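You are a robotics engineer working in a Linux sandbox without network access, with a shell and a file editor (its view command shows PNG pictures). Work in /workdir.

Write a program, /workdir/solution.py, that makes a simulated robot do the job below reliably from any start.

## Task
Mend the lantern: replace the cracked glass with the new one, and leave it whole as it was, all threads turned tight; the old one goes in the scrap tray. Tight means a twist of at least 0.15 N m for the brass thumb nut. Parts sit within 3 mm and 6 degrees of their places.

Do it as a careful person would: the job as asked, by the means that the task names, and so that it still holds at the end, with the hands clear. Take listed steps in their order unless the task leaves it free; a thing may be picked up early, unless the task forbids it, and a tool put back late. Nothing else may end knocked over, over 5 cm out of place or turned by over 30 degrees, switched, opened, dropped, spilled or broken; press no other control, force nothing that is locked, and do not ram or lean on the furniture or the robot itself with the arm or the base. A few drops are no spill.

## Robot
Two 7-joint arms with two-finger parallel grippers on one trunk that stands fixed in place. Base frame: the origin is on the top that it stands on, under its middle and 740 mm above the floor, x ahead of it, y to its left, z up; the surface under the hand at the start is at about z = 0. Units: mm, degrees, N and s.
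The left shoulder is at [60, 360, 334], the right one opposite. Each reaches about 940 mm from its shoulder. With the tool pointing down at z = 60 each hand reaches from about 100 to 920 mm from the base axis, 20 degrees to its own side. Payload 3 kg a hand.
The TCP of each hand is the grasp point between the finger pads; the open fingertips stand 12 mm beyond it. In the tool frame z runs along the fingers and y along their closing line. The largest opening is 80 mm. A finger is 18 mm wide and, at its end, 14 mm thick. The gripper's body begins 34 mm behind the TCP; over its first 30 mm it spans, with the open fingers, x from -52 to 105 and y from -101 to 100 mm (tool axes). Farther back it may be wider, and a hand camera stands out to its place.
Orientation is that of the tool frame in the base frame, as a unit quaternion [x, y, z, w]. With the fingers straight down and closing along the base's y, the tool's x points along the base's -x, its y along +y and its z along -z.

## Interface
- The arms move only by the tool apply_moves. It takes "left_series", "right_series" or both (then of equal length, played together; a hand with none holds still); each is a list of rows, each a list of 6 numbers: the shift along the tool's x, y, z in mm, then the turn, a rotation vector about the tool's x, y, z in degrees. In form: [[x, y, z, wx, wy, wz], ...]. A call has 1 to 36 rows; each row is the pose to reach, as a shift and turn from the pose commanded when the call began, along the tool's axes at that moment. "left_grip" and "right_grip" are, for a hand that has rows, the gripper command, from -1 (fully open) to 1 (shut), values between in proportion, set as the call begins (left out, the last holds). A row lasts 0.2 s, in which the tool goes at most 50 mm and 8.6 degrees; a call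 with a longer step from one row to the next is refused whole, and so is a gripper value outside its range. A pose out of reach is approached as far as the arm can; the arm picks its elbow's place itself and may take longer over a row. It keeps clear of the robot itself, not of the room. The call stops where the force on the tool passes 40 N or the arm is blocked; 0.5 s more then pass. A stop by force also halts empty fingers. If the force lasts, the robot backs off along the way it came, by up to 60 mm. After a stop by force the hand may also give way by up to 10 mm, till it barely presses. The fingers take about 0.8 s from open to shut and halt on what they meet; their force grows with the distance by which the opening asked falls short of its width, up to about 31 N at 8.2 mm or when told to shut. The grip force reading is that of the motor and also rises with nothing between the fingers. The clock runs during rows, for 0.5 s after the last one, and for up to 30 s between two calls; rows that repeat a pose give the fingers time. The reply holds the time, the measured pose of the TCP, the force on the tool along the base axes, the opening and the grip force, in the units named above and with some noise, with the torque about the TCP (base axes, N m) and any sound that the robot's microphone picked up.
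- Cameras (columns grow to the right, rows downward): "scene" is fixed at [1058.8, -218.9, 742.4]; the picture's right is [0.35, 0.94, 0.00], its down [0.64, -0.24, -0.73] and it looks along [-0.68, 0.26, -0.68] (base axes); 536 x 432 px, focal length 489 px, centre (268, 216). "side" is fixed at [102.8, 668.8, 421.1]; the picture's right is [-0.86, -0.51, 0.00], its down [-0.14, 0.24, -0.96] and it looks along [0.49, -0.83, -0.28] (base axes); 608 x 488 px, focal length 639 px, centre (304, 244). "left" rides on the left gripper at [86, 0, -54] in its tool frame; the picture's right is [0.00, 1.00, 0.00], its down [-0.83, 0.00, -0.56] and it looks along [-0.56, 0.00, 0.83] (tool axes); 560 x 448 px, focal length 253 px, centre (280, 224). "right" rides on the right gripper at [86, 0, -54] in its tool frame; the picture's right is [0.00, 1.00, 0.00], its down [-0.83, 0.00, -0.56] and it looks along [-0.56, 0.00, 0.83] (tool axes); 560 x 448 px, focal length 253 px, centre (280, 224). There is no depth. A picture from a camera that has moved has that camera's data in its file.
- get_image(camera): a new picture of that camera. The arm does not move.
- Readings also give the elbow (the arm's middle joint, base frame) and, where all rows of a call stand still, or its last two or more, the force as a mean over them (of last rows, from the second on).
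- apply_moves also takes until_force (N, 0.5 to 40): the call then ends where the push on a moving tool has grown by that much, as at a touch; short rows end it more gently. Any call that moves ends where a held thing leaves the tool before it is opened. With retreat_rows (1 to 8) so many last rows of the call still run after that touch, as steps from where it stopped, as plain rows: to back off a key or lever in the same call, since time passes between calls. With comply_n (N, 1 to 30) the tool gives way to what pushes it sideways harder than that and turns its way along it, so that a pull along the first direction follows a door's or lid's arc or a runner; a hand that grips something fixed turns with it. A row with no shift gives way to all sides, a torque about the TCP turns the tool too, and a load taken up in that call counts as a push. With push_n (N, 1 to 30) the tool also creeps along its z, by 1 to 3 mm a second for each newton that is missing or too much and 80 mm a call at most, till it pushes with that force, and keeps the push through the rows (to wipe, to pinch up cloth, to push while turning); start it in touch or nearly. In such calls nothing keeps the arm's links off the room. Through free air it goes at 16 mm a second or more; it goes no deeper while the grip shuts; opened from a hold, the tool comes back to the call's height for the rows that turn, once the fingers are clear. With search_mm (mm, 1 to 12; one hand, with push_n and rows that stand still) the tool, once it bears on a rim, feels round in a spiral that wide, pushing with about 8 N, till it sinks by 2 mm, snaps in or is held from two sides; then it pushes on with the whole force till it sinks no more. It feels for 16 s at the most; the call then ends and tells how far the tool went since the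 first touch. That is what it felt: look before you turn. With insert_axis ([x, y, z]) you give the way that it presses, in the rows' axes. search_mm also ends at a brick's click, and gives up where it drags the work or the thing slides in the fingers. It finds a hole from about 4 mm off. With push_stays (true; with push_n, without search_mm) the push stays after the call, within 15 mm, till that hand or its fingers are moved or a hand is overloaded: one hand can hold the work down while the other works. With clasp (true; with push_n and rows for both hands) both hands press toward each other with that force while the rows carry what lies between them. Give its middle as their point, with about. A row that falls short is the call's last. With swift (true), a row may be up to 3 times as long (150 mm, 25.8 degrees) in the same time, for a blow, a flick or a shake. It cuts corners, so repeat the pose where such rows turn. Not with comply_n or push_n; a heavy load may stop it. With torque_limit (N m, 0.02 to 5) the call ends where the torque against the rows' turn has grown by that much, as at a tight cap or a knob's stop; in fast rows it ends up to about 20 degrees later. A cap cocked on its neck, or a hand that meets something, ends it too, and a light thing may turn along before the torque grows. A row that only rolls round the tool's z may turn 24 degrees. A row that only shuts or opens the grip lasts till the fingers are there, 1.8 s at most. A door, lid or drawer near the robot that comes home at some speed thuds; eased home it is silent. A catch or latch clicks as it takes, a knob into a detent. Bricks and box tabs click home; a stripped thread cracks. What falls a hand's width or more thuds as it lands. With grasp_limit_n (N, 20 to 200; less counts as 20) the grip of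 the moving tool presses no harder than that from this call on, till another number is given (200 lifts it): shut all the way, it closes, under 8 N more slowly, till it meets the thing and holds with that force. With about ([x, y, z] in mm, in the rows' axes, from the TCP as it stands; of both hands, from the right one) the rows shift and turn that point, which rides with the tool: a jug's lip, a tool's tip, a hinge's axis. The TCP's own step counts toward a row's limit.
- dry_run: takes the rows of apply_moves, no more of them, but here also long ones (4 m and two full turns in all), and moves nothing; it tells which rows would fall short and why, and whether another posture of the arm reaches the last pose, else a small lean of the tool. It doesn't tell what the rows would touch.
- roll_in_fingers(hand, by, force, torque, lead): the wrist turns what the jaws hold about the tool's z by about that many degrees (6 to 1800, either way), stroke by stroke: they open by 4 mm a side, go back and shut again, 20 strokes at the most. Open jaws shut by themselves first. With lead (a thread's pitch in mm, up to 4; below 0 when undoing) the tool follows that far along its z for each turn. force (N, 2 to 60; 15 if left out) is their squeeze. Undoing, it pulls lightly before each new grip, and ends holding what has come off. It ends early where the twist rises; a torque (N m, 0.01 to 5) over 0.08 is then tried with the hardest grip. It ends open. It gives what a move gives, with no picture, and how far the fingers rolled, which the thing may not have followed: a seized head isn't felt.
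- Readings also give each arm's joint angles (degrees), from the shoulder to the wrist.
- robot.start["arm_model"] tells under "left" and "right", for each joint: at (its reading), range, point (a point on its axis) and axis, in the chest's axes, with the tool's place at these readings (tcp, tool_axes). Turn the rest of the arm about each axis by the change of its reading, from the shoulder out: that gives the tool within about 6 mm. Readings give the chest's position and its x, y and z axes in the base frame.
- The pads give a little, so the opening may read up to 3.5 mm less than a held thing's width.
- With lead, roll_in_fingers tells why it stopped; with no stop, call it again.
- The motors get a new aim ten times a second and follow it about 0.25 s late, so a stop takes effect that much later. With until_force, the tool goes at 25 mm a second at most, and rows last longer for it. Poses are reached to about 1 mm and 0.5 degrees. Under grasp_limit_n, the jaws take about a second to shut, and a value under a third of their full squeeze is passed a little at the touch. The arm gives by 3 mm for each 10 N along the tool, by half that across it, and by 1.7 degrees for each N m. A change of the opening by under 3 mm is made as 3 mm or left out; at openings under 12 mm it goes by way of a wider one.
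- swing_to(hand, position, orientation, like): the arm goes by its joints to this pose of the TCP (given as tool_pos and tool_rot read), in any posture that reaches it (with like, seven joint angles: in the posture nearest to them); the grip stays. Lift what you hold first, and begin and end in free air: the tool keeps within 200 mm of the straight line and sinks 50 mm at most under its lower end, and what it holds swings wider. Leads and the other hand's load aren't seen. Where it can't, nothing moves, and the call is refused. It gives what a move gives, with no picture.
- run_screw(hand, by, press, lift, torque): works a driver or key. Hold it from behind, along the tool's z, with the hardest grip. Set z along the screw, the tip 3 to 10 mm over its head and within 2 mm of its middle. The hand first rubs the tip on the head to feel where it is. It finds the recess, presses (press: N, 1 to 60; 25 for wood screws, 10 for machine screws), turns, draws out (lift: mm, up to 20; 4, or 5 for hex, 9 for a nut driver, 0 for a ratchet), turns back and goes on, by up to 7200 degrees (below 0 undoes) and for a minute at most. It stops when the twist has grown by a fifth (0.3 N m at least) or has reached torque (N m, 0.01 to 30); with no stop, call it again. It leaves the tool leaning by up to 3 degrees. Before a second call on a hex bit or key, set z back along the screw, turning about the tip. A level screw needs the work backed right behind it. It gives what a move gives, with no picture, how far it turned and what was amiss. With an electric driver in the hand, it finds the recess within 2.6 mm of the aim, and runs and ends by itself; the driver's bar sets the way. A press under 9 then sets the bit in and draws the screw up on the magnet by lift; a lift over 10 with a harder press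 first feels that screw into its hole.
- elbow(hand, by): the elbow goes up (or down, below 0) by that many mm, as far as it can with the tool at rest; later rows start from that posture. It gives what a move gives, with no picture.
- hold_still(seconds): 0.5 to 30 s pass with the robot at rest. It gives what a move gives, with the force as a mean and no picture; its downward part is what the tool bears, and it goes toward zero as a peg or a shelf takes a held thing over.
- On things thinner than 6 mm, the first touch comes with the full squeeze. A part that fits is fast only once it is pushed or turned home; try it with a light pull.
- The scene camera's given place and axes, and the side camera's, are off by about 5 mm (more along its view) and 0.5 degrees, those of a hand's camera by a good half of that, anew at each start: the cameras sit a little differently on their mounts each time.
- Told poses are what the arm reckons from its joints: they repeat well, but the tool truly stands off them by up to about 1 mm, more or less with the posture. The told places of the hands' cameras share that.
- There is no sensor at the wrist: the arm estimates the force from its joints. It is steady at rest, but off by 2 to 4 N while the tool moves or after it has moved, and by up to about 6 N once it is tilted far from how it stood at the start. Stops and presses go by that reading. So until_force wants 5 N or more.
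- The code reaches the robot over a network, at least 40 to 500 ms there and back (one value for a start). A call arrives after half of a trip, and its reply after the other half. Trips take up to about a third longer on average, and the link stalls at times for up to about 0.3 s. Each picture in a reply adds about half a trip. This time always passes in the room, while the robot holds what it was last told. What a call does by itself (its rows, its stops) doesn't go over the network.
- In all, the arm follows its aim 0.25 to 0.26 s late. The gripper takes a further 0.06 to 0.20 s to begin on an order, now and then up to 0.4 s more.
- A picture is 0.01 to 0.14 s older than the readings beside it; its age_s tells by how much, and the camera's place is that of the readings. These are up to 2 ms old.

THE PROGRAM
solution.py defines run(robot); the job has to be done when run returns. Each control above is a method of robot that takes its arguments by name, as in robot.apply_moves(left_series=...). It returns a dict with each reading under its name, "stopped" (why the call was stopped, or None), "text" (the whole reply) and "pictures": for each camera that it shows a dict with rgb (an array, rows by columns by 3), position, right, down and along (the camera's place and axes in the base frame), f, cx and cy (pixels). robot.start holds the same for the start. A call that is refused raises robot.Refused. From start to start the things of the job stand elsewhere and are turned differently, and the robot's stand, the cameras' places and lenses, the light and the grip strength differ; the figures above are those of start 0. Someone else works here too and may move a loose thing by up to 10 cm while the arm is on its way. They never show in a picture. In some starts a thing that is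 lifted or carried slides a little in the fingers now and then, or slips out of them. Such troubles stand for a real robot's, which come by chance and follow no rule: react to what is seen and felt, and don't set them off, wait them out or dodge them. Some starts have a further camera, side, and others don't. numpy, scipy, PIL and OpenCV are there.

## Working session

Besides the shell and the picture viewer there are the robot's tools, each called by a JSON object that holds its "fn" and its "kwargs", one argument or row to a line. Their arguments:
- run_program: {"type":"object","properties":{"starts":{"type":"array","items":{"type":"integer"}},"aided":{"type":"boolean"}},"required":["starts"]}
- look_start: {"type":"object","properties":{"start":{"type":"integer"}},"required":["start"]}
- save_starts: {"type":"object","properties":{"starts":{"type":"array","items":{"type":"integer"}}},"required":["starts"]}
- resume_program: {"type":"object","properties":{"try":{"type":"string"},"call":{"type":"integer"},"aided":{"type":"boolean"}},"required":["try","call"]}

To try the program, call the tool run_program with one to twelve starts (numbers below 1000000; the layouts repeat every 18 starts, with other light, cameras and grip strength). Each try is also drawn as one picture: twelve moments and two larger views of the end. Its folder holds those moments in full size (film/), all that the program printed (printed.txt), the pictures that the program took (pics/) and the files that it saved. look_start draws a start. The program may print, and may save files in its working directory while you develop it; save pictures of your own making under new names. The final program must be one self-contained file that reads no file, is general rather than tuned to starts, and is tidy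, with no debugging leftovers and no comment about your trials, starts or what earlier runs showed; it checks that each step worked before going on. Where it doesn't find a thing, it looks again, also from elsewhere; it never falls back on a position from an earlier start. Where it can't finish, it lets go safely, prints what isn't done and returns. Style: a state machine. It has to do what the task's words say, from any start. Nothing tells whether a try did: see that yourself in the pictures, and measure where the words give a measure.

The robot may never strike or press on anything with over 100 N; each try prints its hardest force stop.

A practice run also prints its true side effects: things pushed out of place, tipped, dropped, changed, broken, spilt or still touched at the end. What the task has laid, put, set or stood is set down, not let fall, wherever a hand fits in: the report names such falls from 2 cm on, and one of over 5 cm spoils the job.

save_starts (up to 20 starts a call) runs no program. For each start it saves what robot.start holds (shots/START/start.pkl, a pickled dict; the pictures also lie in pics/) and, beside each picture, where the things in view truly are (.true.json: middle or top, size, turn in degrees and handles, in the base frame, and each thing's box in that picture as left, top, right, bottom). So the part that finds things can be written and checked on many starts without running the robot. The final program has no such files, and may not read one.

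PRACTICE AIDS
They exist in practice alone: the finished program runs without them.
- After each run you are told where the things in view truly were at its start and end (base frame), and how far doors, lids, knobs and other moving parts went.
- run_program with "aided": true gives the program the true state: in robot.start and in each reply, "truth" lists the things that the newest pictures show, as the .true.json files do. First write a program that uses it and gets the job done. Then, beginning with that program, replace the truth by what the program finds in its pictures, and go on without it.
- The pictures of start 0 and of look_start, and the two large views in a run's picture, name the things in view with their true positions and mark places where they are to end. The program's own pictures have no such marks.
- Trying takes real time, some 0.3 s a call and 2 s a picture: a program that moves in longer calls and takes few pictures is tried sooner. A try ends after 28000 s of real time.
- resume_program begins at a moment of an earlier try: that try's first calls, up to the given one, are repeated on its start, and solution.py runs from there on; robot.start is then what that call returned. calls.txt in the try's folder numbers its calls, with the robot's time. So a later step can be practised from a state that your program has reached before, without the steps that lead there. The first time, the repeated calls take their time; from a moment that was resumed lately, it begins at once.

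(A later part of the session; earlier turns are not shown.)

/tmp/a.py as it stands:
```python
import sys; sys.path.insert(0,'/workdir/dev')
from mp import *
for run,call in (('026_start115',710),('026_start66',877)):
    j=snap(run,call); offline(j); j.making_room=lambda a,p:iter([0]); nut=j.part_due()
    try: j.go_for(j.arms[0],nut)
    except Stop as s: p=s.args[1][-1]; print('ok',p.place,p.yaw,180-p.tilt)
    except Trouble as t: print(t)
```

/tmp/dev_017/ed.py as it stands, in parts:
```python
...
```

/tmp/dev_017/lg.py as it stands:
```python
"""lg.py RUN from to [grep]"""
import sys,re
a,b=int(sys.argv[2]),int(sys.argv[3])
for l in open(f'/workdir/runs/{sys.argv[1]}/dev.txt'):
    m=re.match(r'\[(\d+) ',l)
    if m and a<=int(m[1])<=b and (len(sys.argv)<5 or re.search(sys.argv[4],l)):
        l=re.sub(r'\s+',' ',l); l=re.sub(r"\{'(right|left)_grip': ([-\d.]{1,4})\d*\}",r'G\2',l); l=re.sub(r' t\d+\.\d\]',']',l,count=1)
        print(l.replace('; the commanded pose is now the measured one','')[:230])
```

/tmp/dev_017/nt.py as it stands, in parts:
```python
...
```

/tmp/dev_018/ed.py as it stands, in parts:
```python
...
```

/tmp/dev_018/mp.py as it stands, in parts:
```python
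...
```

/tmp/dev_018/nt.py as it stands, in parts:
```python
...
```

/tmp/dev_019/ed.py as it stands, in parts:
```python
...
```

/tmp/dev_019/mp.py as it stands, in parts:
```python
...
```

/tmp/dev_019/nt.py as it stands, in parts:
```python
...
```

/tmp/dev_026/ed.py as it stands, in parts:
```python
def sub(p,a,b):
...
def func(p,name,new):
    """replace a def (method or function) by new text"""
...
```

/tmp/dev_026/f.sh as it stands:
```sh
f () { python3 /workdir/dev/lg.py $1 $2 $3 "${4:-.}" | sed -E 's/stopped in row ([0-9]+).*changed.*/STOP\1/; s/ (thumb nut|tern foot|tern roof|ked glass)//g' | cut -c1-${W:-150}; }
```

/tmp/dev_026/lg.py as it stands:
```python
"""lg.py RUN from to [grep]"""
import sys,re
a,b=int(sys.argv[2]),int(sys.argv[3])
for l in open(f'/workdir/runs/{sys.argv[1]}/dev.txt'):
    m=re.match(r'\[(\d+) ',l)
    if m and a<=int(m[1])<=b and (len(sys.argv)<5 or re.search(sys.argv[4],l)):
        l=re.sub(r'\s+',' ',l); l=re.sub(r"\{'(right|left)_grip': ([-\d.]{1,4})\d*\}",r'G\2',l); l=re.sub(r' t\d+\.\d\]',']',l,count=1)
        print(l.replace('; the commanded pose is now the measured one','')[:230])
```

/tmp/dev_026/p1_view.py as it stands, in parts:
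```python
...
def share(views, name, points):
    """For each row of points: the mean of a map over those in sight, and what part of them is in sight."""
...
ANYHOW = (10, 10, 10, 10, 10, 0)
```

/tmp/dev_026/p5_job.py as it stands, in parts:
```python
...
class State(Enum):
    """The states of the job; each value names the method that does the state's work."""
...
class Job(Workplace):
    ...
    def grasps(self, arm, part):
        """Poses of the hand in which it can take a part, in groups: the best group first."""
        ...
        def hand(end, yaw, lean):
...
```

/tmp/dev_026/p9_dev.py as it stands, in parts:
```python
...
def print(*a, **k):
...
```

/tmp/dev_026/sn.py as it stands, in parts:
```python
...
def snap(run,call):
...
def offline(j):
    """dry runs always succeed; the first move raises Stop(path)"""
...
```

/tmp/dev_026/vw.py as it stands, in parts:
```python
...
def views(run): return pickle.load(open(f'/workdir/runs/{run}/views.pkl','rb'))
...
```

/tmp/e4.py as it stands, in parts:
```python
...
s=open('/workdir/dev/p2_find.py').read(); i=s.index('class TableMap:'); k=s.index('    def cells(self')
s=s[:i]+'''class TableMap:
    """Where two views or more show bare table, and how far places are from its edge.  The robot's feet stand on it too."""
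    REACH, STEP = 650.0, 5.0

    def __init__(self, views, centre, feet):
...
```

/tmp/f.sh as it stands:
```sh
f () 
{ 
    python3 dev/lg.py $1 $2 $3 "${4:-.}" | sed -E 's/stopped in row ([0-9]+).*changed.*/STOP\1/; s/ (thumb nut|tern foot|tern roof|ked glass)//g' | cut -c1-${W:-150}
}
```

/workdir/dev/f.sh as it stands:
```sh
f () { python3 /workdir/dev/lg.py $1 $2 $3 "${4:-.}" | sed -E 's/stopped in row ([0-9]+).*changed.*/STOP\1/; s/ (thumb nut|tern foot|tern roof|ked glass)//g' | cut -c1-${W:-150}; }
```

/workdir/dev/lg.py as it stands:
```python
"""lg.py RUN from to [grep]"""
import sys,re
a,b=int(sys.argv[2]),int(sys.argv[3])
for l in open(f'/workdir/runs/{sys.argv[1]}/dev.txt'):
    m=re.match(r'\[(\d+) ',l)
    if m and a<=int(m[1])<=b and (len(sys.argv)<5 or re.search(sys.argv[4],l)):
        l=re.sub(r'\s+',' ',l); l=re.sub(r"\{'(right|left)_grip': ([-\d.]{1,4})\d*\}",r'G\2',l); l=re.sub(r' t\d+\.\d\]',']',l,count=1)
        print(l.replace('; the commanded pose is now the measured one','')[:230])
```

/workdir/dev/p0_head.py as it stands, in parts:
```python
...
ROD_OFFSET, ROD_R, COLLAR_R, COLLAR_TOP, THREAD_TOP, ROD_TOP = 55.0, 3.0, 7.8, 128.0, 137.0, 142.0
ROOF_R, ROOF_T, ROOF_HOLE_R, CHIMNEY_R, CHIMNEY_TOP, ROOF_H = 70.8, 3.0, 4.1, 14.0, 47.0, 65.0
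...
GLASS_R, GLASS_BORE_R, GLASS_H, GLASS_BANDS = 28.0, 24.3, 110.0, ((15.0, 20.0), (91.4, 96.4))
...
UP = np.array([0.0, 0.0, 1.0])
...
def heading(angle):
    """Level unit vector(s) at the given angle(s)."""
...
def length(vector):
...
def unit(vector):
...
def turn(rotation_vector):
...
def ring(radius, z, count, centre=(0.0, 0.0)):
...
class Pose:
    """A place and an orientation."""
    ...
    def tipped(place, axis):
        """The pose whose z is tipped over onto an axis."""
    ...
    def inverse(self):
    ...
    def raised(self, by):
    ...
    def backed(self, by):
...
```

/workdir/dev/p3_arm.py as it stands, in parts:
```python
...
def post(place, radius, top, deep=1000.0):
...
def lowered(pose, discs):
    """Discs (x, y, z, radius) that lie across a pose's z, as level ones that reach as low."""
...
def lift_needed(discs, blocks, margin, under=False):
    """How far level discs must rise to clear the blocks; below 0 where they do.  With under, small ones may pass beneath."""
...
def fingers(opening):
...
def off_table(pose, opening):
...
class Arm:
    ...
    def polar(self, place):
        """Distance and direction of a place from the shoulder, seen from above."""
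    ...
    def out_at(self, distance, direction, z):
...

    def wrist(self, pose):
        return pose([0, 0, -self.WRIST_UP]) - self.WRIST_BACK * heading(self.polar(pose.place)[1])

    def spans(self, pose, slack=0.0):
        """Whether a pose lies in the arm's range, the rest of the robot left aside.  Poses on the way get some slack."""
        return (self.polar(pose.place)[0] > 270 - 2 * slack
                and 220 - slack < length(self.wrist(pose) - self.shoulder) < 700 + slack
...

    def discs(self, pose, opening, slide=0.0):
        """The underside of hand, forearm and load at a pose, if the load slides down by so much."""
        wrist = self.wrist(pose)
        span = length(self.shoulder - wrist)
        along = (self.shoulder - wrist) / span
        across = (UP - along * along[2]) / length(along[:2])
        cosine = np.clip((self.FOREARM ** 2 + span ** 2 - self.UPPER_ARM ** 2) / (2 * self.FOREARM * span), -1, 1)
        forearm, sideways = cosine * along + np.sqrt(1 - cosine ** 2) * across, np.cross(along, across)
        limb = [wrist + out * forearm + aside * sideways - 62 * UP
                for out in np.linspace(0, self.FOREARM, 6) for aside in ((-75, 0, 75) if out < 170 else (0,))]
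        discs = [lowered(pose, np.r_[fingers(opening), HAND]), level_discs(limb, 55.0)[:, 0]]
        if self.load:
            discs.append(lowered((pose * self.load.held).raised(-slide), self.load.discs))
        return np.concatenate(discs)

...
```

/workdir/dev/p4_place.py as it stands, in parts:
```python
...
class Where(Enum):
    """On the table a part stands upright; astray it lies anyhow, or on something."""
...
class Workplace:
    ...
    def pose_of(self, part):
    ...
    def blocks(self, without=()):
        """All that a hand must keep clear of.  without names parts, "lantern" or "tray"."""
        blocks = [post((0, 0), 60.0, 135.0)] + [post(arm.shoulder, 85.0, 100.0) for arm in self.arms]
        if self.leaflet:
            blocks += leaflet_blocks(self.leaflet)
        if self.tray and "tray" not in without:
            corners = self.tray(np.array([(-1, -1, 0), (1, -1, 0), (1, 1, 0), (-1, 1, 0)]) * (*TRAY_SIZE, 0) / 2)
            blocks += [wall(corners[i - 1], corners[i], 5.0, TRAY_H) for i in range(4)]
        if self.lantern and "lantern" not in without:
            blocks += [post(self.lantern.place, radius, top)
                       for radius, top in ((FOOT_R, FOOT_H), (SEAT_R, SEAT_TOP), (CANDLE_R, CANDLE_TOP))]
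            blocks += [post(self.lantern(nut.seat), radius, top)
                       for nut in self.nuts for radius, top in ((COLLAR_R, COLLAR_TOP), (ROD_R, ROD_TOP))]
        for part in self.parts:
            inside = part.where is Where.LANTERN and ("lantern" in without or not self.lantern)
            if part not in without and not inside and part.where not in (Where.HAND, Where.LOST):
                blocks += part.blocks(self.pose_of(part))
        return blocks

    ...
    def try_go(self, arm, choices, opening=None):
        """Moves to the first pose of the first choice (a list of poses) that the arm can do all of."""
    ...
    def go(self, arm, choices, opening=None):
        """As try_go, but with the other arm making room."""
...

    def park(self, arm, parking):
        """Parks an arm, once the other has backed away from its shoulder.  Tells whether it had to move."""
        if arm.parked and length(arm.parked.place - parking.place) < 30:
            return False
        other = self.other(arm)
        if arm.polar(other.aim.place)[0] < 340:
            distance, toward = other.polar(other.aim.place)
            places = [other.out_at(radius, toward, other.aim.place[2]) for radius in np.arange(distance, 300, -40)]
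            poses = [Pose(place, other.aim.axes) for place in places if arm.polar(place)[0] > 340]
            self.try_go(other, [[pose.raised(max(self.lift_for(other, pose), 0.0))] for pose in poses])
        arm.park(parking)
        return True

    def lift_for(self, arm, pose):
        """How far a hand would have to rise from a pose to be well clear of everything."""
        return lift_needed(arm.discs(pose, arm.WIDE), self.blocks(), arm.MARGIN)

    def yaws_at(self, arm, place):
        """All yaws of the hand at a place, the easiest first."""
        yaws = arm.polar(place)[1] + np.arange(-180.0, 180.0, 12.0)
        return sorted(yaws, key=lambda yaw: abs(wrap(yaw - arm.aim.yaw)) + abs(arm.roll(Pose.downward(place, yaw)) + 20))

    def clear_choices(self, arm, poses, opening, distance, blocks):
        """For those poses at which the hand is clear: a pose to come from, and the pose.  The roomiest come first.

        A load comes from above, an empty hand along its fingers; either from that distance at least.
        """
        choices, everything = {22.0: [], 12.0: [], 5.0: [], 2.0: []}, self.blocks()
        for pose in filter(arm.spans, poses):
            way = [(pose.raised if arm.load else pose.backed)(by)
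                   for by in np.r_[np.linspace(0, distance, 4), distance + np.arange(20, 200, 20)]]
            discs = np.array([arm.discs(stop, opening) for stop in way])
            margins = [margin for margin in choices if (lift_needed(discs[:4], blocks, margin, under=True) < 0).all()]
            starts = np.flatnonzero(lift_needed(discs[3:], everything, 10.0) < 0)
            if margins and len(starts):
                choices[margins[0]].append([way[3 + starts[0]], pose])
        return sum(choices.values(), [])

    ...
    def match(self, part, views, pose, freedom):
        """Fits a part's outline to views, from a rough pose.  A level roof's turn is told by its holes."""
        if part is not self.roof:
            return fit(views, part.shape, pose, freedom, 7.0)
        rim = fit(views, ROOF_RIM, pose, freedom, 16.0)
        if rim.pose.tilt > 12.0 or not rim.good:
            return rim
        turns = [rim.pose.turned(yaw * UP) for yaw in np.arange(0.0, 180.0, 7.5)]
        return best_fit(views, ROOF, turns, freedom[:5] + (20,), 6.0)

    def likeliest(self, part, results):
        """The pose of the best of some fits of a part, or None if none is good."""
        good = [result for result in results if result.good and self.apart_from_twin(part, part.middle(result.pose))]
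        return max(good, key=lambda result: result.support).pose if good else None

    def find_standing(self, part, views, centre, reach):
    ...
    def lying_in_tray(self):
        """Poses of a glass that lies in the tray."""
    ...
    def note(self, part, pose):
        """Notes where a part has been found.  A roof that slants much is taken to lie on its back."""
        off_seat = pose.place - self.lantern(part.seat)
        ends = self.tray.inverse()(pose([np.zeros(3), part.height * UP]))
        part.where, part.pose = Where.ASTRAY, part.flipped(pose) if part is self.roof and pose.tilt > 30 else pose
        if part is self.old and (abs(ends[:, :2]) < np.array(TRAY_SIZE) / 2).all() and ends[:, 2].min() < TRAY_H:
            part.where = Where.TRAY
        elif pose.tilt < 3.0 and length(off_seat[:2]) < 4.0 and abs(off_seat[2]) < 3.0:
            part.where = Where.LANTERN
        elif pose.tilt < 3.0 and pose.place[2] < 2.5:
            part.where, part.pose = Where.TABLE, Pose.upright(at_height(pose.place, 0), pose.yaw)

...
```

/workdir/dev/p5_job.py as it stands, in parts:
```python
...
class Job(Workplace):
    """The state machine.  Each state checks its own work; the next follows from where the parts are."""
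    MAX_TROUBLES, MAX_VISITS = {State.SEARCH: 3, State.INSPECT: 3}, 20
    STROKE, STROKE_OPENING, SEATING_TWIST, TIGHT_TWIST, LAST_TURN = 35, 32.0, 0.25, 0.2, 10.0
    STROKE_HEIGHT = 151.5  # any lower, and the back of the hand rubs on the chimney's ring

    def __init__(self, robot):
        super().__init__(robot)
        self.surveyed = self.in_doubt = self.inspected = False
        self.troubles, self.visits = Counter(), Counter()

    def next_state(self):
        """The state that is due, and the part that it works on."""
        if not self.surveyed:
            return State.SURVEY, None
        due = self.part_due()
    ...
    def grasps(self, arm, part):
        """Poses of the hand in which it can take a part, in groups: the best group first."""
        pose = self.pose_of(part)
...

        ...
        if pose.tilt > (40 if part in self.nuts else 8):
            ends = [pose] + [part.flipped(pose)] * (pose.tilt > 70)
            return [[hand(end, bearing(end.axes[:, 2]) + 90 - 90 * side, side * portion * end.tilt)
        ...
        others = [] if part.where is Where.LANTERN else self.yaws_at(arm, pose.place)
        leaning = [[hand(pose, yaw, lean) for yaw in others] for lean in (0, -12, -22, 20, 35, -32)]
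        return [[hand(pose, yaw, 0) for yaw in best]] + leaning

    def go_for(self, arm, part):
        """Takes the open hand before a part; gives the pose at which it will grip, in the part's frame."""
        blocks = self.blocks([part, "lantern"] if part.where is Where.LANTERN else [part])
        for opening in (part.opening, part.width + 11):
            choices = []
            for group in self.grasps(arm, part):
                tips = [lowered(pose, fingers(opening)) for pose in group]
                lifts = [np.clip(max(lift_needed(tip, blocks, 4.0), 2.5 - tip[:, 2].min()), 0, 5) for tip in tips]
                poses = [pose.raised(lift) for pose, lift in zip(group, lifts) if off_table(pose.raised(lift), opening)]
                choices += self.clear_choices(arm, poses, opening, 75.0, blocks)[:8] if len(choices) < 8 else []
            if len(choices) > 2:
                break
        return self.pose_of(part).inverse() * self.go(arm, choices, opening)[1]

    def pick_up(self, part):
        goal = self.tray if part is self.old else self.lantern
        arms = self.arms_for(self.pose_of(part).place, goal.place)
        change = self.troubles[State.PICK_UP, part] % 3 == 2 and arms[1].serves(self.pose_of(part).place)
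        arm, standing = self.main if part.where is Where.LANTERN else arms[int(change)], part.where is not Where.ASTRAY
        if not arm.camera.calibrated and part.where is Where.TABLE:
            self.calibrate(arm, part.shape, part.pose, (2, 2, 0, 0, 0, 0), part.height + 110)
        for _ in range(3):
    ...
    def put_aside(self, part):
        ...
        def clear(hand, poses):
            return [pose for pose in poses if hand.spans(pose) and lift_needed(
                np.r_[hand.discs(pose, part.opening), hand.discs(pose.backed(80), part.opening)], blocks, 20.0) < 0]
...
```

View /workdir/v/m.png

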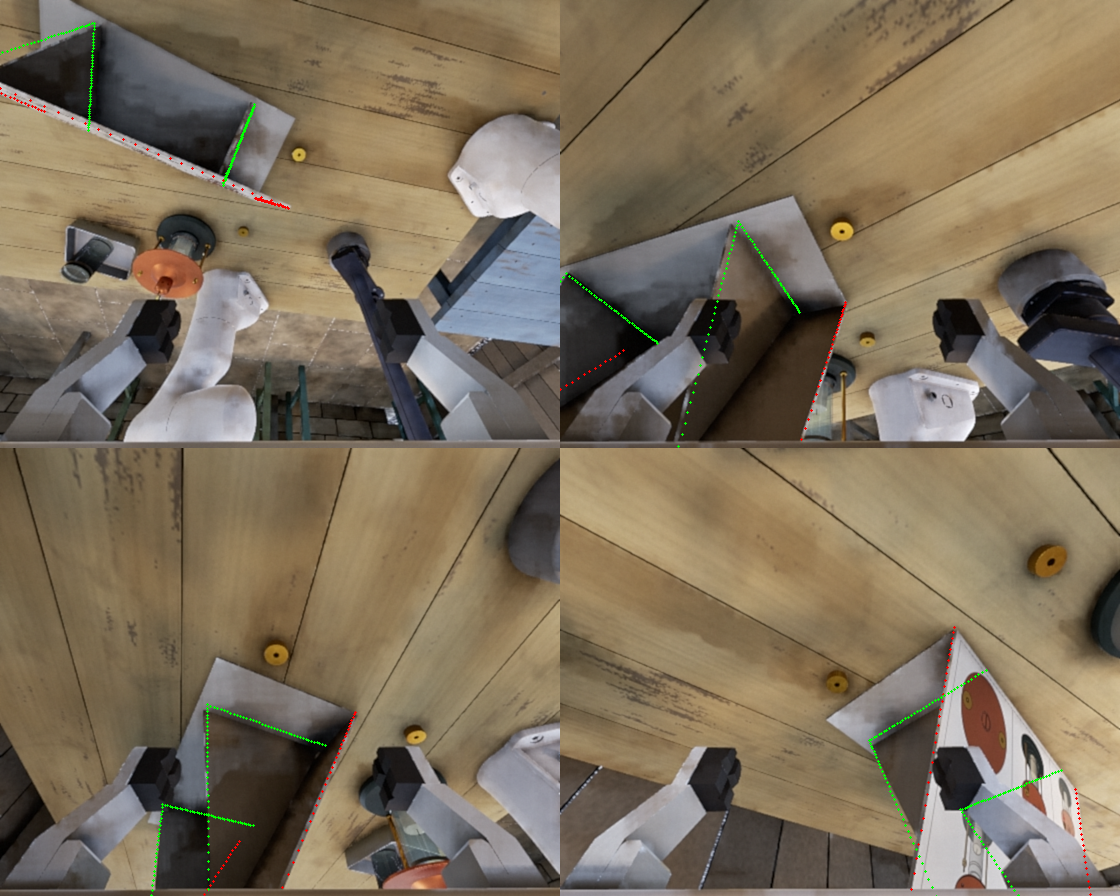

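```bash
cd /workdir; mv dev/nt.py dev/nuthist.py; rm -rf dev/__pycache__
```

```text
(no output)
```

View /workdir/v/c2.png

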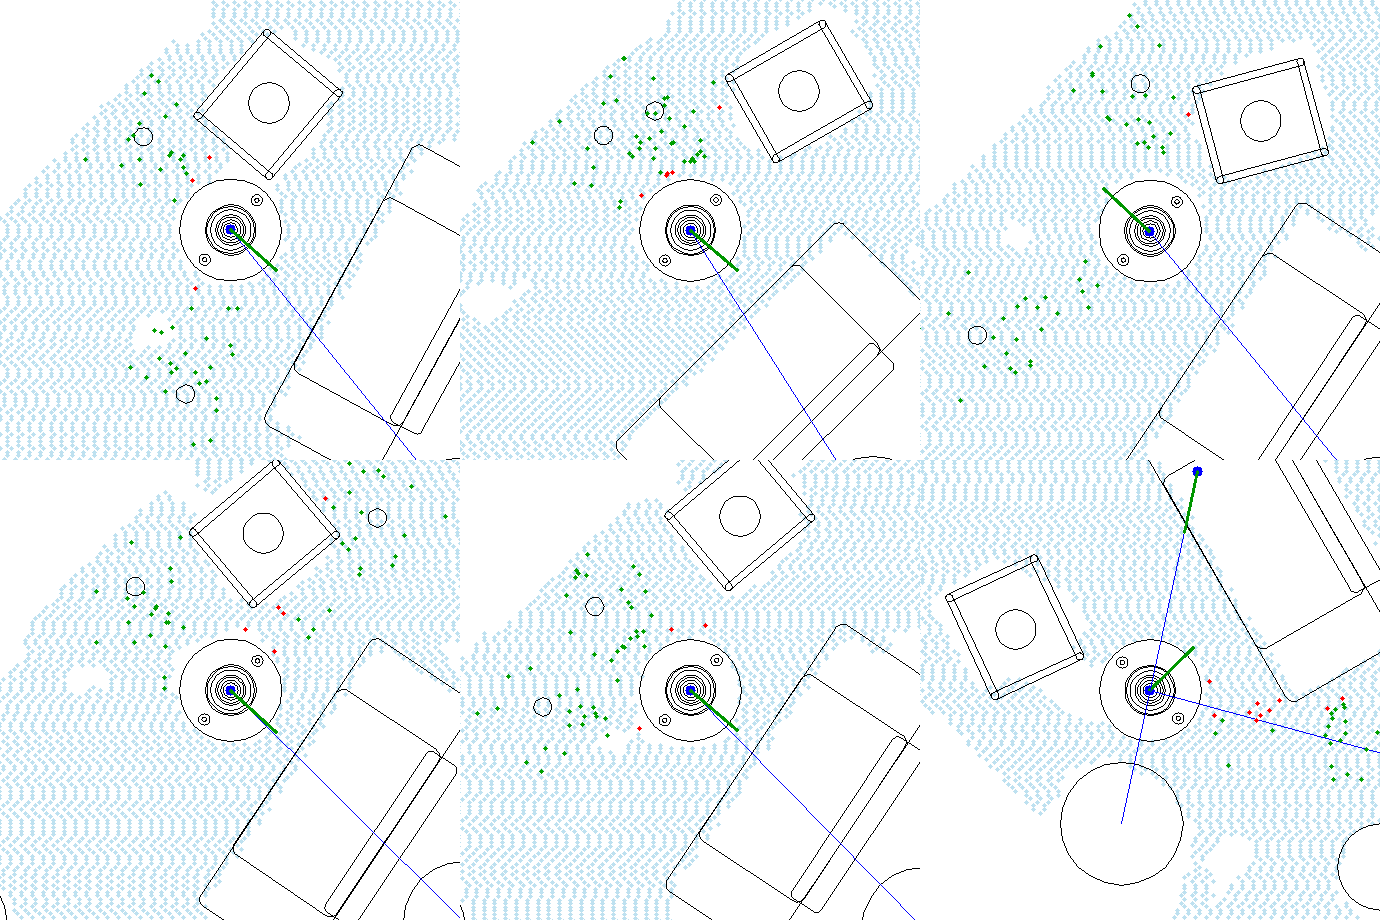

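```bash
cd /workdir; cat > /tmp/e.py <<'E'
import sys; sys.path.insert(0,'/workdir/dev')
from ed import *
func('4','clear_choices','''
    def clear_choices(self, arm, poses, opening, distance, blocks, slim=False):
        """For those poses at which the hand is clear: a pose to come from, and the pose.  The roomiest come first.

        A load comes from above, an empty hand along its fingers; either from that distance at least.
        With slim, the last stretch has no room to spare for the forearm's sway.
        """
        choices, everything = {22.0: [], 12.0: [], 5.0: [], 2.0: []}, self.blocks()
        for pose in filter(arm.spans, poses):
            away = pose.raised if arm.load else pose.backed
            discs = np.array([arm.discs(away(by), opening, slim=slim) for by in np.linspace(0, distance, 4)])
            if (lift_needed(discs, blocks, min(choices), under=True) < 0).all():
                margin = next(margin for margin in choices if (lift_needed(discs, blocks, margin, under=True) < 0).all())
                starts = [away(distance + by) for by in range(0, 200, 20)]
                clear = lift_needed(np.array([arm.discs(start, opening) for start in starts]), everything, 10.0) < 0
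                choices[margin] += [[starts[clear.argmax()], pose]] * bool(clear.any())
        return sum(choices.values(), [])
''')
sub('3','def discs(self, pose, opening, slide=0.0):','def discs(self, pose, opening, slide=0.0, slim=False):')
sub('3','for aside in ((-75, 0, 75) if out < 170 else (0,))]','for aside in ((-75, 0, 75) if out < 170 and not slim else (0,))]')
sub('5','''        leaning = [[hand(pose, yaw, lean) for yaw in others] for lean in (0, -12, -22, 20, 35, -32)]
        return [[hand(pose, yaw, 0) for yaw in best]] + leaning
''','''        return [[hand(pose, yaw, 0) for yaw in best]] + [[hand(pose, yaw, lean) * Pose((off, 0, 0)) for yaw in others]
                                                         for lean, off in self.LEANS]
''')
sub('5','''    STROKE_HEIGHT = 151.5  # any lower, and the back of the hand rubs on the chimney's ring
''','''    STROKE_HEIGHT = 151.5  # any lower, and the back of the hand rubs on the chimney's ring
    LEANS = ((0, 0), (-12, 0), (-22, 0), (20, 0), (35, 0), (-32, 0),  # of the hand, and how far off the part's middle it grips
             (0, 4.5), (-12, 4.5), (-22, 4.5), (12, -4.5), (24, -4.5), (38, -4.5))
''')
func('5','go_for','''
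    def go_for(self, arm, part):
        """Takes the open hand before a part; gives the pose at which it will grip, in the part's frame.

        After a trouble, other grasps come first.
        """
        blocks = self.blocks([part, "lantern"] if part.where is Where.LANTERN else [part])
        for opening, slim in ((part.opening, False), (part.width + 11, False), (part.width + 11, True)):
            choices = []
            for group in self.grasps(arm, part):
                tips = [lowered(pose, fingers(opening)) for pose in group]
                lifts = [np.clip(max(lift_needed(tip, blocks, 4.0), 2.5 - tip[:, 2].min()), 0, 5) for tip in tips]
                poses = [pose.raised(lift) for pose, lift in zip(group, lifts) if off_table(pose.raised(lift), opening)]
                choices += self.clear_choices(arm, poses, opening, 75.0, blocks, slim)[:8]
                if len(choices) >= 8:
                    break
            if len(choices) > 2 * (opening == part.opening):
                break
        first = 3 * self.troubles[State.PICK_UP, part] % max(len(choices), 1)
        return self.pose_of(part).inverse() * self.go(arm, choices[first:] + choices[:first], opening)[1]
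''')
E
python3 /tmp/e.py; sed -i 's/NUT_R-3/NUT_R-1/' dev/cov2.py;  python3 dev/cov2.py v/c1.png 025_start54 025_start56 025_start57 025_start58 025_start59 026_start70 > /tmp/c1.txt 2>&1 & python3 dev/cov2.py v/c2.png 026_start60 026_start63 026_start64 026_start66 026_start68 026_start97 > /tmp/c2.txt 2>&1; wait; cat /tmp/c1.txt /tmp/c2.txt; python3 /tmp/a.py
```

```text
025_start54 fails route/moved of 24 [0, 1]
025_start56 fails route/moved of 24 [1, 0]
025_start57 fails route/moved of 24 [1, 0]
025_start58 fails route/moved of 24 [4, 0]
025_start59 fails route/moved of 24 [1, 0]
026_start70 fails route/moved of 24 [2, 0]
026_start60 fails route/moved of 24 [1, 1]
026_start63 fails route/moved of 24 [0, 0]
026_start64 fails route/moved of 24 [1, 0]
026_start66 fails route/moved of 24 [1, 0]
026_start68 fails route/moved of 24 [0, 0]
026_start97 fails route/moved of 24 [4, 0]
ok [279.1 -59.9 108.1] -266.89870191486284 21.99999999999997
the right arm finds no way
```

```bash
cd /workdir; python3 -c "
import cv2,numpy as np
a=cv2.imread('v/c1.png');b=cv2.imread('v/c2.png')
t=lambda im,i:im[460*(i//3):460*(i//3)+460,460*(i%3):460*(i%3)+460][60:400,60:400]
L=[t(a,0),t(a,1),t(a,2),t(a,3),t(a,4),t(a,5),t(b,0),t(b,2),t(b,3),t(b,5)]
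cv2.imwrite('v/m.png',np.vstack([np.hstack(L[:5]),np.hstack(L[5:])]))"
```

```text
(no output)
```

View /workdir/v/m.png

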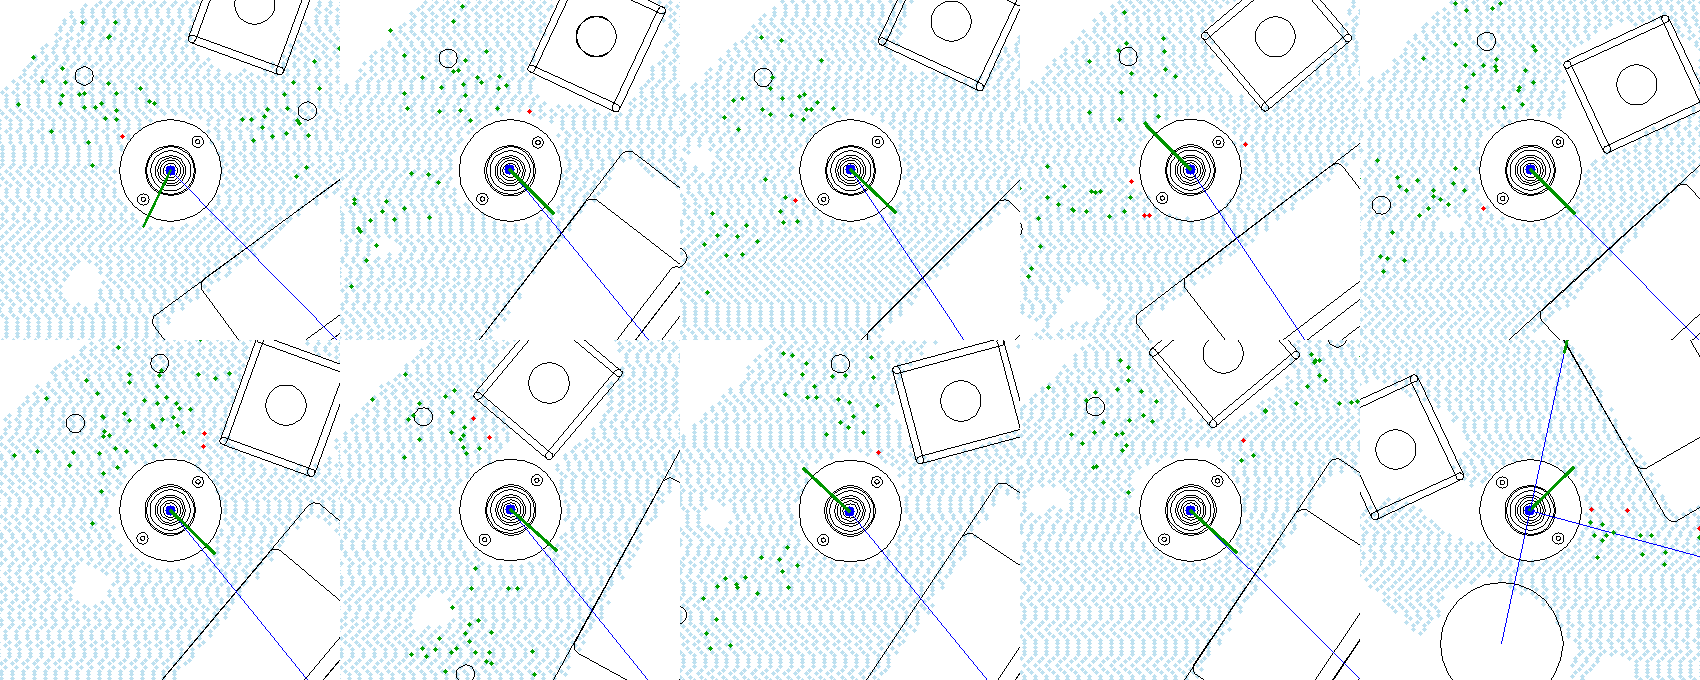

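```bash
cd /workdir; . dev/f.sh; W=230 f 026_start64 386 412 | grep -v "dry r"; echo;  W=200 f 026_start66 427 446 | grep -v "dry r"; sed -n 400p runs/026_start64/calls.txt | cut -c1-300
```

```text
[386] guesses new glass [68, 69, 70] ['[476.3 119.9 28.1] t90 s0.62', '[472.6 124.3 61.5] t32 s0.22', '[473.8 93.9 50.5] t62 s0.21'] glass [476.0, 120.0, 28.0] y-7.0 t90 | [611.0, -189.0, 59.0] y19.0 t0 
[386] guesses new glass [68, 69, 70] [] glass [476.0, 120.0, 28.0] y-7.0 t90 | [611.0, -189.0, 59.0] y19.0 t0 
[386] fit GLASS [68, 69, 70] [469.9 64.1 28.4] y82.2 t89.9 d[-1.1 -0.8 0.4] s0.57 ok glass [476.0, 120.0, 28.0] y-7.0 t90 | [611.0, -189.0, 59.0] y19.0 t0 
[386] fit GLASS [68, 69, 70] [470. 64. 28.4] y82.2 t89.9 d[-0.4 -1.2 0.4] s0.56 ok glass [476.0, 120.0, 28.0] y-7.0 t90 | [611.0, -189.0, 59.0] y19.0 t0 
[386] fit GLASS [68, 69, 70] [482. 153. 13.7] y3.6 t32.9 d[-1.1 1.5 -1.1] s0.12 BAD glass [476.0, 120.0, 28.0] y-7.0 t90 | [611.0, -189.0, 59.0] y19.0 t0 
[386] fit GLASS [68, 69, 70] [470.6 47.1 18.9] y8.3 t63.2 d[ 2.8 1.5 -5.9] s0.17 BAD glass [476.0, 120.0, 28.0] y-7.0 t90 | [611.0, -189.0, 59.0] y19.0 t0 
[386] fit GLASS [68, 69, 70] [469.9 64. 28.3] y82.5 t89.8 d[ 8.4 -2.6 0.3] s0.54 ok glass [476.0, 120.0, 28.0] y-7.0 t90 | [611.0, -189.0, 59.0] y19.0 t0 
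[386] fit GLASS [68, 69, 70] [469.9 64. 28.4] y82.3 t89.9 d[ 2.4 -1.3 0.3] s0.54 ok glass [476.0, 120.0, 28.0] y-7.0 t90 | [611.0, -189.0, 59.0] y19.0 t0 
[386] fit GLASS [68, 69, 70] [470. 64. 28.3] y70.3 t89.8 d[-6. -0.5 0.2] s0.54 ok glass [476.0, 120.0, 28.0] y-7.0 t90 | [611.0, -189.0, 59.0] y19.0 t0 
[386] fit GLASS [68, 69, 70] [470.2 64. 28.4] y-95.4 t89.9 d[-10.6 -0.7 0.4] s0.55 ok glass [476.0, 120.0, 28.0] y-7.0 t90 | [611.0, -189.0, 59.0] y19.0 t0 
[386] fit GLASS [68, 69, 70] [470.1 64. 28.3] y73.6 t89.8 d[-5.7 -0.5 0.5] s0.54 ok glass [476.0, 120.0, 28.0] y-7.0 t90 | [611.0, -189.0, 59.0] y19.0 t0 
[386] fit GLASS [68, 69, 70] [470. 64.1 28.4] y82.6 t89.9 d[ 5.7 -1.9 0.5] s0.56 ok glass [476.0, 120.0, 28.0] y-7.0 t90 | [611.0, -189.0, 59.0] y19.0 t0 
[386] PRINT noted new glass ASTRAY [476.6 118.7 28.5] tilt 90 axis 83 glass [476.0, 120.0, 28.0] y-7.0 t90 | [611.0, -189.0, 59.0] y19.0 t0 
[386] STATE PICK_UP new glass dry 22 real 651 cpu 16 
[388] r 23 G-0.6 [486.1 194. 95.6] y83.0 tilt27.0 F[-2.7, 1.1, -1.5] Tz0.07 w65.9 g0.0 
[389] r 2 [486.2 194.2 96.1] y83.0 tilt27.0 F[-2.9, 1.1, -1.3] Tz0.08 w65.9 g0.0 
[390] r 2 [485. 194.4 95.1] y83.0 tilt27.0 F[-2.9, 0.5, -0.7] Tz0.12 w65.9 g0.2 
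[391] r 2 [486.7 194. 95. ] y83.3 tilt26.7 F[-2.2, 1.8, -1.4] Tz0.24 w65.9 g0.1 
[392] r 16 {'until_force': 7.0} [482.1 160.4 27.7] y83.3 tilt26.7 F[-2.1, 1.4, -0.5] Tz0.08 w65.9 g0.1 
[393] r 2 [481.4 160.9 28.5] y82.9 tilt26.9 F[-1.8, 1.3, -0.1] Tz0.12 w65.9 g0.0 
[394] r 2 [482.2 159.8 28.7] y82.9 tilt26.9 F[-2.0, 1.3, -0.9] Tz0.15 w65.9 g0.0 
[395] r 2 [481.2 160.1 28.8] y82.9 tilt26.9 F[-1.5, 1.2, -1.3] Tz0.13 w65.9 g0.1 
[396] r 1 G1.0 [481.1 160.3 28.7] y82.9 tilt26.9 F[-1.4, 0.4, -0.9] Tz0.24 w55.4 g36.5 
[397] r 5 {'until_force': 12.0} [481.3 160.2 44.8] y82.9 tilt26.9 F[-0.9, 1.1, -2.3] Tz0.14 w55.4 g36.8 
[398] fit GLASS [71] [470.2 63.5 45. ] y83.0 t90.1 d[ 0.1 -0.5 0.5] s0.58 ok glass [476.0, 119.0, 44.0] y-7.0 t90 | [611.0, -189.0, 59.0] y19.0 t0 
[398] best_fit 5 of 33 
[398] fit GLASS [71] [470.2 63.5 45. ] y83.0 t90.1 d[ 0.1 -0.5 0.5] s0.58 ok glass [476.0, 119.0, 44.0] y-7.0 t90 | [611.0, -189.0, 59.0] y19.0 t0 
[398] STATE PUT_ASIDE new glass dry 23 real 667 cpu 16 
[400] r 27 [457.9 131.7 118.7] y-201.9 tilt61.8 F[-2.3, 4.9, -2.3] Tz0.04 w55.4 g36.4 stopped in row 26 (right hand): the arm was blocked (forearm on something outside) 
[400] PRINT PUT_ASIDE: the right arm did not get there: stopped in row 26 (right hand): the arm was blocked (forearm on something outside) 
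[401] r 2 {'until_force': 15.0} [458.3 131.1 129.2] y-202.3 tilt61.0 F[-1.9, 4.3, -1.7] Tz0.09 w55.4 g37.0 
[401] STATE PUT_ASIDE new glass dry 24 real 678 cpu 17 
[403] r 8 [435.2 95. 122.6] y-165.8 tilt62.9 F[-4.4, 4.4, -2.6] Tz0.25 w55.4 g37.0 
[404] fit GLASS [72] [435.8 94.3 25.4] y-165.8 t0.4 d[ 0. -1. 0.2] s0.63 ok glass [435.0, 95.0, 81.0] y25.0 t0 | [611.0, -189.0, 59.0] y19.0 t0 
[405] r 2 [435.3 94.9 122.5] y-165.8 tilt62.4 F[-4.2, 4.3, -2.5] Tz0.25 w55.4 g37.1 
[406] r 6 {'until_force': 7.0} [434.6 95.3 107.3] y-165.9 tilt62.4 F[-5.4, 5.0, -0.3] Tz0.32 w55.4 g36.7 
[407] r 15 {'until_force': 6.0} [435. 95.4 96.9] y-165.9 tilt62.5 F[-5.0, 3.8, 1.9] Tz0.22 w55.4 g37.0 STOP12
[408] r 1 G-0.8 [435.1 95.3 96.9] y-165.9 tilt62.5 F[-4.7, 3.8, 1.7] Tz0.22 w75.5 g0.1 
[409] r 8 [459.5 101.1 109.5] y-165.9 tilt62.5 F[-4.8, 5.1, -1.2] Tz0.41 w75.5 g0.2 ['right hand out of reach, approached as far as the arm can: row 3 (row 3: the arm is stretched; short by 3.0 mm and 0.0 degrees)'] 
[409] PRINT PUT_ASIDE: the right arm did not get there: out of reach 
[410] r 5 {'until_force': 15.0} [459.8 100.7 110.1] y-165.9 tilt62.5 F[-5.1, 4.8, -1.5] Tz0.54 w75.5 g0.0 ['right hand out of reach, approached as far as the arm can: row 1 (row 1: the arm is stretched; short by 4.0 mm and 0.0 deg
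[410] STATE PICK_UP new glass dry 25 real 692 cpu 18 
[412] r 23 G-1.0 [436. 94.2 172.8] y-237.6 tilt0.1 F[-1.7, 1.4, 0.8] Tz0.16 w79.4 g0.1 

[427] fit GLASS [73] [403.6 73.4 44.8] y79.0 t90.0 d[ 0.7 -0.5 0.6] s0.64 ok glass [415.0, 128.0, 44.0] y-11.0 t90 | [602.0, -81.0, 59.0] y29.0 t0 
[427] STATE PUT_ASIDE new glass dry 23 real 803 cpu 15 
[437] r 30 [383.5 96.1 122.8] y-173.6 tilt62.9 F[3.6, 2.5, -0.7] Tz0.05 w55.0 g33.3 
[438] fit GLASS [74] [383.4 95.8 24.7] y-173.6 t0.5 d[-0.5 0.2 -0.5] s0.65 ok glass [383.0, 96.0, 81.0] y55.0 t0 | [602.0, -81.0, 59.0] y29.0 t0 
[439] r 2 [383.5 96.1 122.8] y-173.6 tilt62.9 F[3.8, 2.5, -0.5] Tz0.04 w55.0 g32.7 
[440] r 5 {'until_force': 7.0} [383.5 95.8 108.4] y-173.6 tilt62.9 F[2.6, 1.5, 0.5] Tz0.36 w55.0 g33.4 
[441] r 15 {'until_force': 6.0} [384.4 96.1 96.8] y-173.7 tilt62.9 F[2.9, 1.0, 2.5] Tz0.01 w55.0 g32.9 STOP13
[442] r 1 G-0.8 [384.4 96. 96.8] y-173.6 tilt63.1 F[3.2, 1.4, 2.5] Tz0.0 w75.0 g0.0 
[443] r 8 [448.4 103.4 130.4] y-173.6 tilt63.1 F[1.6, 2.2, 0.0] Tz0.21 w75.0 g0.1 
[444] fit GLASS [75] [386.3 95.8 0. ] y-173.7 t0.0 d[ 2. -0.2 0. ] s0.36 BAD glass [385.0, 95.0, 55.0] y55.0 t0 | [602.0, -81.0, 59.0] y29.0 t0 
[444] guesses new glass [75] ['[304.2 208.2 55. ] t0 s0.26', '[366.9 235.4 55. ] t0 s0.24', '[275.5 217.8 55. ] t0 s0.23'] glass [385.0, 95.0, 55.0] y55.0 t0 | [602.0, -81.0, 59.0] y29.0 t0 
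[444] fit GLASS [75] [300.3 212. 0. ] y0.0 t0.0 d[-3.9 3.8 0. ] s0.26 BAD glass [385.0, 95.0, 55.0] y55.0 t0 | [602.0, -81.0, 59.0] y29.0 t0 
[444] fit GLASS [75] [349.5 245.2 0. ] y0.0 t0.0 d[-17.4 9.8 0. ] s0.10 BAD glass [385.0, 95.0, 55.0] y55.0 t0 | [602.0, -81.0, 59.0] y29.0 t0 
[444] fit GLASS [75] [271.1 215.1 0. ] y0.0 t0.0 d[-4.4 -2.7 0. ] s0.18 BAD glass [385.0, 95.0, 55.0] y55.0 t0 | [602.0, -81.0, 59.0] y29.0 t0 
[444] PRINT PUT_ASIDE: the new glass does not stand where it should 
[445] r 2 {'until_force': 15.0} [457.1 104.4 135. ] y-173.7 tilt63.1 F[2.0, 1.9, 1.8] Tz0.04 w75.0 g0.2 
[445] STATE SEARCH new glass dry 32 real 834 cpu 17 
400 639.5 s apply_moves
```

```bash
cd /workdir; cat > /tmp/e.py <<'E'
import sys; sys.path.insert(0,'/workdir/dev')
from ed import *
func('3','wrist','''
    def wrist(self, pose):
        """About where the forearm ends: behind the hand, and set off toward the shoulder."""
        up, back = -pose.axes[:, 2], -heading(self.polar(pose.place)[1])
        return pose.place + self.WRIST_UP * up + self.WRIST_BACK * (back - (back @ up) / (1 + up[2]) * (up + UP))
''')
sub('4','''            blocks += [post(self.lantern(nut.seat), radius, top)
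                       for nut in self.nuts for radius, top in ((COLLAR_R, COLLAR_TOP), (ROD_R, ROD_TOP))]''',
'''            blocks += [post(self.lantern(nut.seat), *size)
                       for nut in self.nuts for size in ((COLLAR_R, COLLAR_TOP, 15.0), (ROD_R, ROD_TOP))]''')
func('4','park','''
    def park(self, arm, parking):
        """Parks an arm, once the other has backed away from its shoulder.  Tells whether it moved."""
        if arm.parked and length(arm.parked.place - parking.place) < 30:
            return False
        other = self.other(arm)
        for room in (340, 520):
            if arm.polar(other.aim.place)[0] < room:
                toward, z = other.polar(other.aim.place)[1], other.aim.place[2]
                places = [other.out_at(420.0, toward + swing * other.outward, z) for swing in range(0, 91, 15)]
                poses = [Pose(place, turn(swing * UP) @ other.aim.axes)
                         for place in places if arm.polar(place)[0] > room and place[0] > 120 for swing in (0, -50, 50)]
                lifted = [pose.raised(max(self.lift_for(other, pose), 0.0)) for pose in poses]
                self.try_go(other, [[pose] for pose in sorted(lifted, key=lambda pose: pose.place[2] // 100)])
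            try:
                arm.park(parking)
                return True
            except Trouble as trouble:
                print(f"PARK: {trouble}")
        return False
''')
sub('4','''        if part is not self.roof:
            poses += [Pose.tipped(middle, unit(guess.axes[:, 2] + 0.18 * lean)).backed(GLASS_H / 2) for lean in ring(1, 0, 6)]
            poses += self.lying_in_tray() if length((middle - self.tray.place)[:2]) < 90 else []
        return self.likeliest(part, [self.match(part, views, pose, ANYHOW) for pose in poses])
''','''        if part is not self.roof:
            poses += [Pose.tipped(middle, unit(guess.axes[:, 2] + 0.18 * lean)).backed(GLASS_H / 2) for lean in ring(1, 0, 6)]
            poses += self.lying_in_tray() if length((middle - self.tray.place)[:2]) < 90 else []
        pose = self.likeliest(part, [self.match(part, views, pose, ANYHOW) for pose in poses])
        return self.right_way_up(views, pose) if pose and part is self.roof else pose

    def right_way_up(self, views, pose):
        """The roof's pose, or that flipped: whichever has its chimney where views show one, or else resting on the table."""
        flipped = self.roof.flipped(pose)
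        shown = [share(views, "is copper", way(np.outer((26, 32, 38, 44), UP)))[0] for way in (pose, flipped)]
        ring_height = flipped(ROOF_H * UP)[2]
        return flipped if ring_height > -10 and shown[1] - shown[0] > (-0.3 if ring_height < 22 else 0.3) else pose
''')
sub('4','''        """Notes where a part has been found.  A roof that slants much is taken to lie on its back."""''','''        """Notes where a part has been found."""''')
sub('4','part.where, part.pose = Where.ASTRAY, part.flipped(pose) if part is self.roof and pose.tilt > 30 else pose','part.where, part.pose = Where.ASTRAY, pose')
sub('5','ends = [pose] + [part.flipped(pose)] * (pose.tilt > 70)','ends = [pose] + [part.flipped(pose)] * (pose.tilt > 70 and part is not self.roof)')
sub('5','''            return [pose for pose in poses if hand.spans(pose) and lift_needed(''','''            return [pose for pose in poses if hand.spans(pose) and hand.spans(pose.backed(80), 15.0) and lift_needed(''')
E
python3 /tmp/e.py; grep -h "noted roof" runs/*/dev.txt | cut -c1-150 | head -3; grep -l "noted roof" runs/*/dev.txt; for r in $(grep -l "noted roof" runs/*/dev.txt); do grep -m1 -B1 "noted roof" $r | cut -c1-170; done
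```

```text
[446 t598.8] PRINT noted roof TABLE [290.8  52.2   1.5] tilt 0 axis 0 tern roof [291.0, 52.0, 33.0] y137.0 t0
[482 t648.0] PRINT noted roof TABLE [285.6  51.    1.5] tilt 0 axis 0 tern roof [286.0, 51.0, 33.0] y137.0 t0
[444 t678.4] PRINT noted roof ASTRAY [581.6  47.1  47.5] tilt 138 axis 121 tern roof [572.0, 63.0, 25.0] y121.0 t139
runs/023_start10/dev.txt
runs/023_start16/dev.txt
runs/023_start7/dev.txt
runs/023_start9/dev.txt
runs/024_start52/dev.txt
runs/024_start53/dev.txt
runs/025_start54/dev.txt
runs/025_start57/dev.txt
runs/025_start58/dev.txt
runs/026_start60/dev.txt
runs/026_start69/dev.txt
[446 t598.8]   fit ROOF [81, 82, 83] [290.8  52.2   0. ] y-222.9 t0.2 d[ 0.  0. -0.] s0.96 ok  tern roof [291.0, 52.0, 33.0] y137.0 t0
[446 t598.8] PRINT noted roof TABLE [290.8  52.2   1.5] tilt 0 axis 0 tern roof [291.0, 52.0, 33.0] y137.0 t0
[444 t678.4]   fit ROOF_RIM [80, 81, 82] [485.7 -43.2 181.3] y-14.0 t60.4 d[ 3.   7.9 -1.4] s0.10 BAD  tern roof [572.0, 63.0, 25.0] y121.0 t139
[444 t678.4] PRINT noted roof ASTRAY [581.6  47.1  47.5] tilt 138 axis 121 tern roof [572.0, 63.0, 25.0] y121.0 t139
[699 t641.8]   fit ROOF [80, 81, 82] [160.3  50.5  -0.3] y62.4 t0.2 d[ 0.1  0.  -0.1] s0.98 ok  tern roof [160.0, 51.0, 33.0] y-118.0 t0
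[699 t641.8] PRINT noted roof TABLE [160.3  50.5   1.5] tilt 0 axis 0 tern roof [160.0, 51.0, 33.0] y-118.0 t0
[402 t588.8]   fit ROOF_RIM [69, 70, 71] [ 450.5 -117.6   88.1] y6.7 t38.9 d[-3.5 22.1 88.1] s0.23 BAD  tern roof [462.0, -107.0, 161.0] y137.0 t0
[402 t588.8] PRINT noted roof LANTERN [ 461.6 -107.2  129.6] tilt 0 axis 151 tern roof [462.0, -107.0, 161.0] y137.0 t0
[339 t554.4]   fit ROOF_RIM [57, 58, 59] [551.7  57.8  46.9] y-5.9 t41.8 d[ 3.9 -2.5 46.9] s0.99 ok  
[339 t554.4] PRINT noted roof ASTRAY [552.6  57.4  48.1] tilt 138 axis 155 
[365 t463.2]   fit ROOF_RIM [57, 58, 59] [288.1 -12.3  79. ] y8.5 t43.6 d[11.  -1.4 79. ] s0.17 BAD  
[365 t463.2] PRINT noted roof ASTRAY [306.8  -4.2 129.6] tilt 0 axis 171 
[428 t771.7]   fit ROOF_RIM [73, 74, 75] [371.2 -41.2  81. ] y7.7 t44.8 d[16.9 -2.3 81. ] s0.22 BAD  tern roof [390.0, -34.0, 161.0] y137.0 t0
[428 t771.7] PRINT noted roof LANTERN [390.3 -34.1 129.2] tilt 0 axis -163 tern roof [390.0, -34.0, 161.0] y137.0 t0
[328 t487.9]   fit ROOF [56, 57, 58] [326.   24.9  -0.2] y-214.3 t0.3 d[ 0.   0.  -0.1] s0.94 ok  tern roof [326.0, 25.0, 33.0] y146.0 t0
[328 t487.9] PRINT noted roof TABLE [326.   24.9   1.5] tilt 0 axis 0 tern roof [326.0, 25.0, 33.0] y146.0 t0
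[431 t633.5]   fit ROOF_RIM [80, 81, 82] [ 576.3 -219.7   23.3] y1.7 t19.4 d[-4.2 -3.7 23.3] s1.00 ok  tern roof [569.0, -227.0, 54.0] y132.0 t19
[431 t633.5] PRINT noted roof ASTRAY [ 575.9 -220.    24.8] tilt 19 axis -138 tern roof [569.0, -227.0, 54.0] y132.0 t19
[336 t505.1]   fit ROOF [57, 58, 59] [436.3 143.8   0.1] y-204.6 t0.2 d[ 0.  -0.1  0. ] s0.97 ok  tern roof [436.0, 144.0, 33.0] y155.0 t0
[336 t505.1] PRINT noted roof TABLE [436.3 143.8   1.5] tilt 0 axis 0 tern roof [436.0, 144.0, 33.0] y155.0 t0
[438 t686.8]   fit ROOF_RIM [81, 82, 83] [478.9 -73.2  -7.2] y1.2 t17.8 d[ 3.9 -4.8 -7.2] s0.11 BAD  tern roof [490.0, -33.0, 77.0] y160.0 t69
[438 t686.8] PRINT noted roof ASTRAY [479.9 -60.9  65. ] tilt 111 axis -110 tern roof [490.0, -33.0, 77.0] y160.0 t69
```

```bash
cd /workdir; ls runs/023_start16 runs/024_start52 runs/025_start58 runs/026_start69 | grep pkl; cat > /tmp/a.py <<'E'
import sys,os; sys.path.insert(0,'/workdir/dev')
from mp import *
j=snap('026_start69',438)
ims=[]
for run,ns,mid,tilt,ax in (('026_start69',(81,82,83),(479.9,-60.9,65),69,70),('023_start16',(80,81,82),(581.6,47.1,47.5),42,-59),('024_start52',(57,58,59),(552.6,57.4,48.1),42,-25),('025_start58',(80,81,82),(575.9,-220,24.8),19,-138),('026_start60',(57,58,59),(436.3,143.8,1.5),0,0)):
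    if not os.path.exists(f'runs/{run}/views.pkl'): continue
    V=views(run); vs=[mkv(V[n]) for n in ns]
    pose=Pose.tipped(mid,heading(ax*1.0)*np.sin(np.radians(tilt))+UP*np.cos(np.radians(tilt))).backed(1.5)
    f=j.roof.flipped(pose)
    print(run,[share(vs,"is copper",w(np.outer((26,32,38,44),UP)))[0] for w in (pose,f)],f(ROOF_H*UP)[2],j.right_way_up(vs,pose).tilt)
    if run=='026_start69': good=pose; ims=[v.rgb.astype('u1')[...,::-1] for v in vs]
cv2.imwrite('v/m.png',np.hstack(ims))
offline(j); j.making_room=lambda a,p:iter([0]); j.roof.pose=good
try: j.go_for(j.arms[0],j.roof)
except Stop as s: p=s.args[1][-1]; print('ok',p.place,p.yaw,180-p.tilt,p.axes[2,0])
except Trouble as t: print(t)
E
python3 /tmp/a.py
```

```text
snaps.pkl
views.pkl
snaps.pkl
views.pkl
026_start69 [np.float32(1.0), np.float32(0.33333334)] 42.24363520387345 69.00000000000001
025_start58 [np.float32(1.0), np.float32(1.0)] -35.24042955055661 18.999999999999996
026_start60 [np.float32(0.921875), np.float32(1.0)] -62.0 0.0
ok [510.   21.7 156.4] 70.0 34.50000000000003 0.5664062369248329
```

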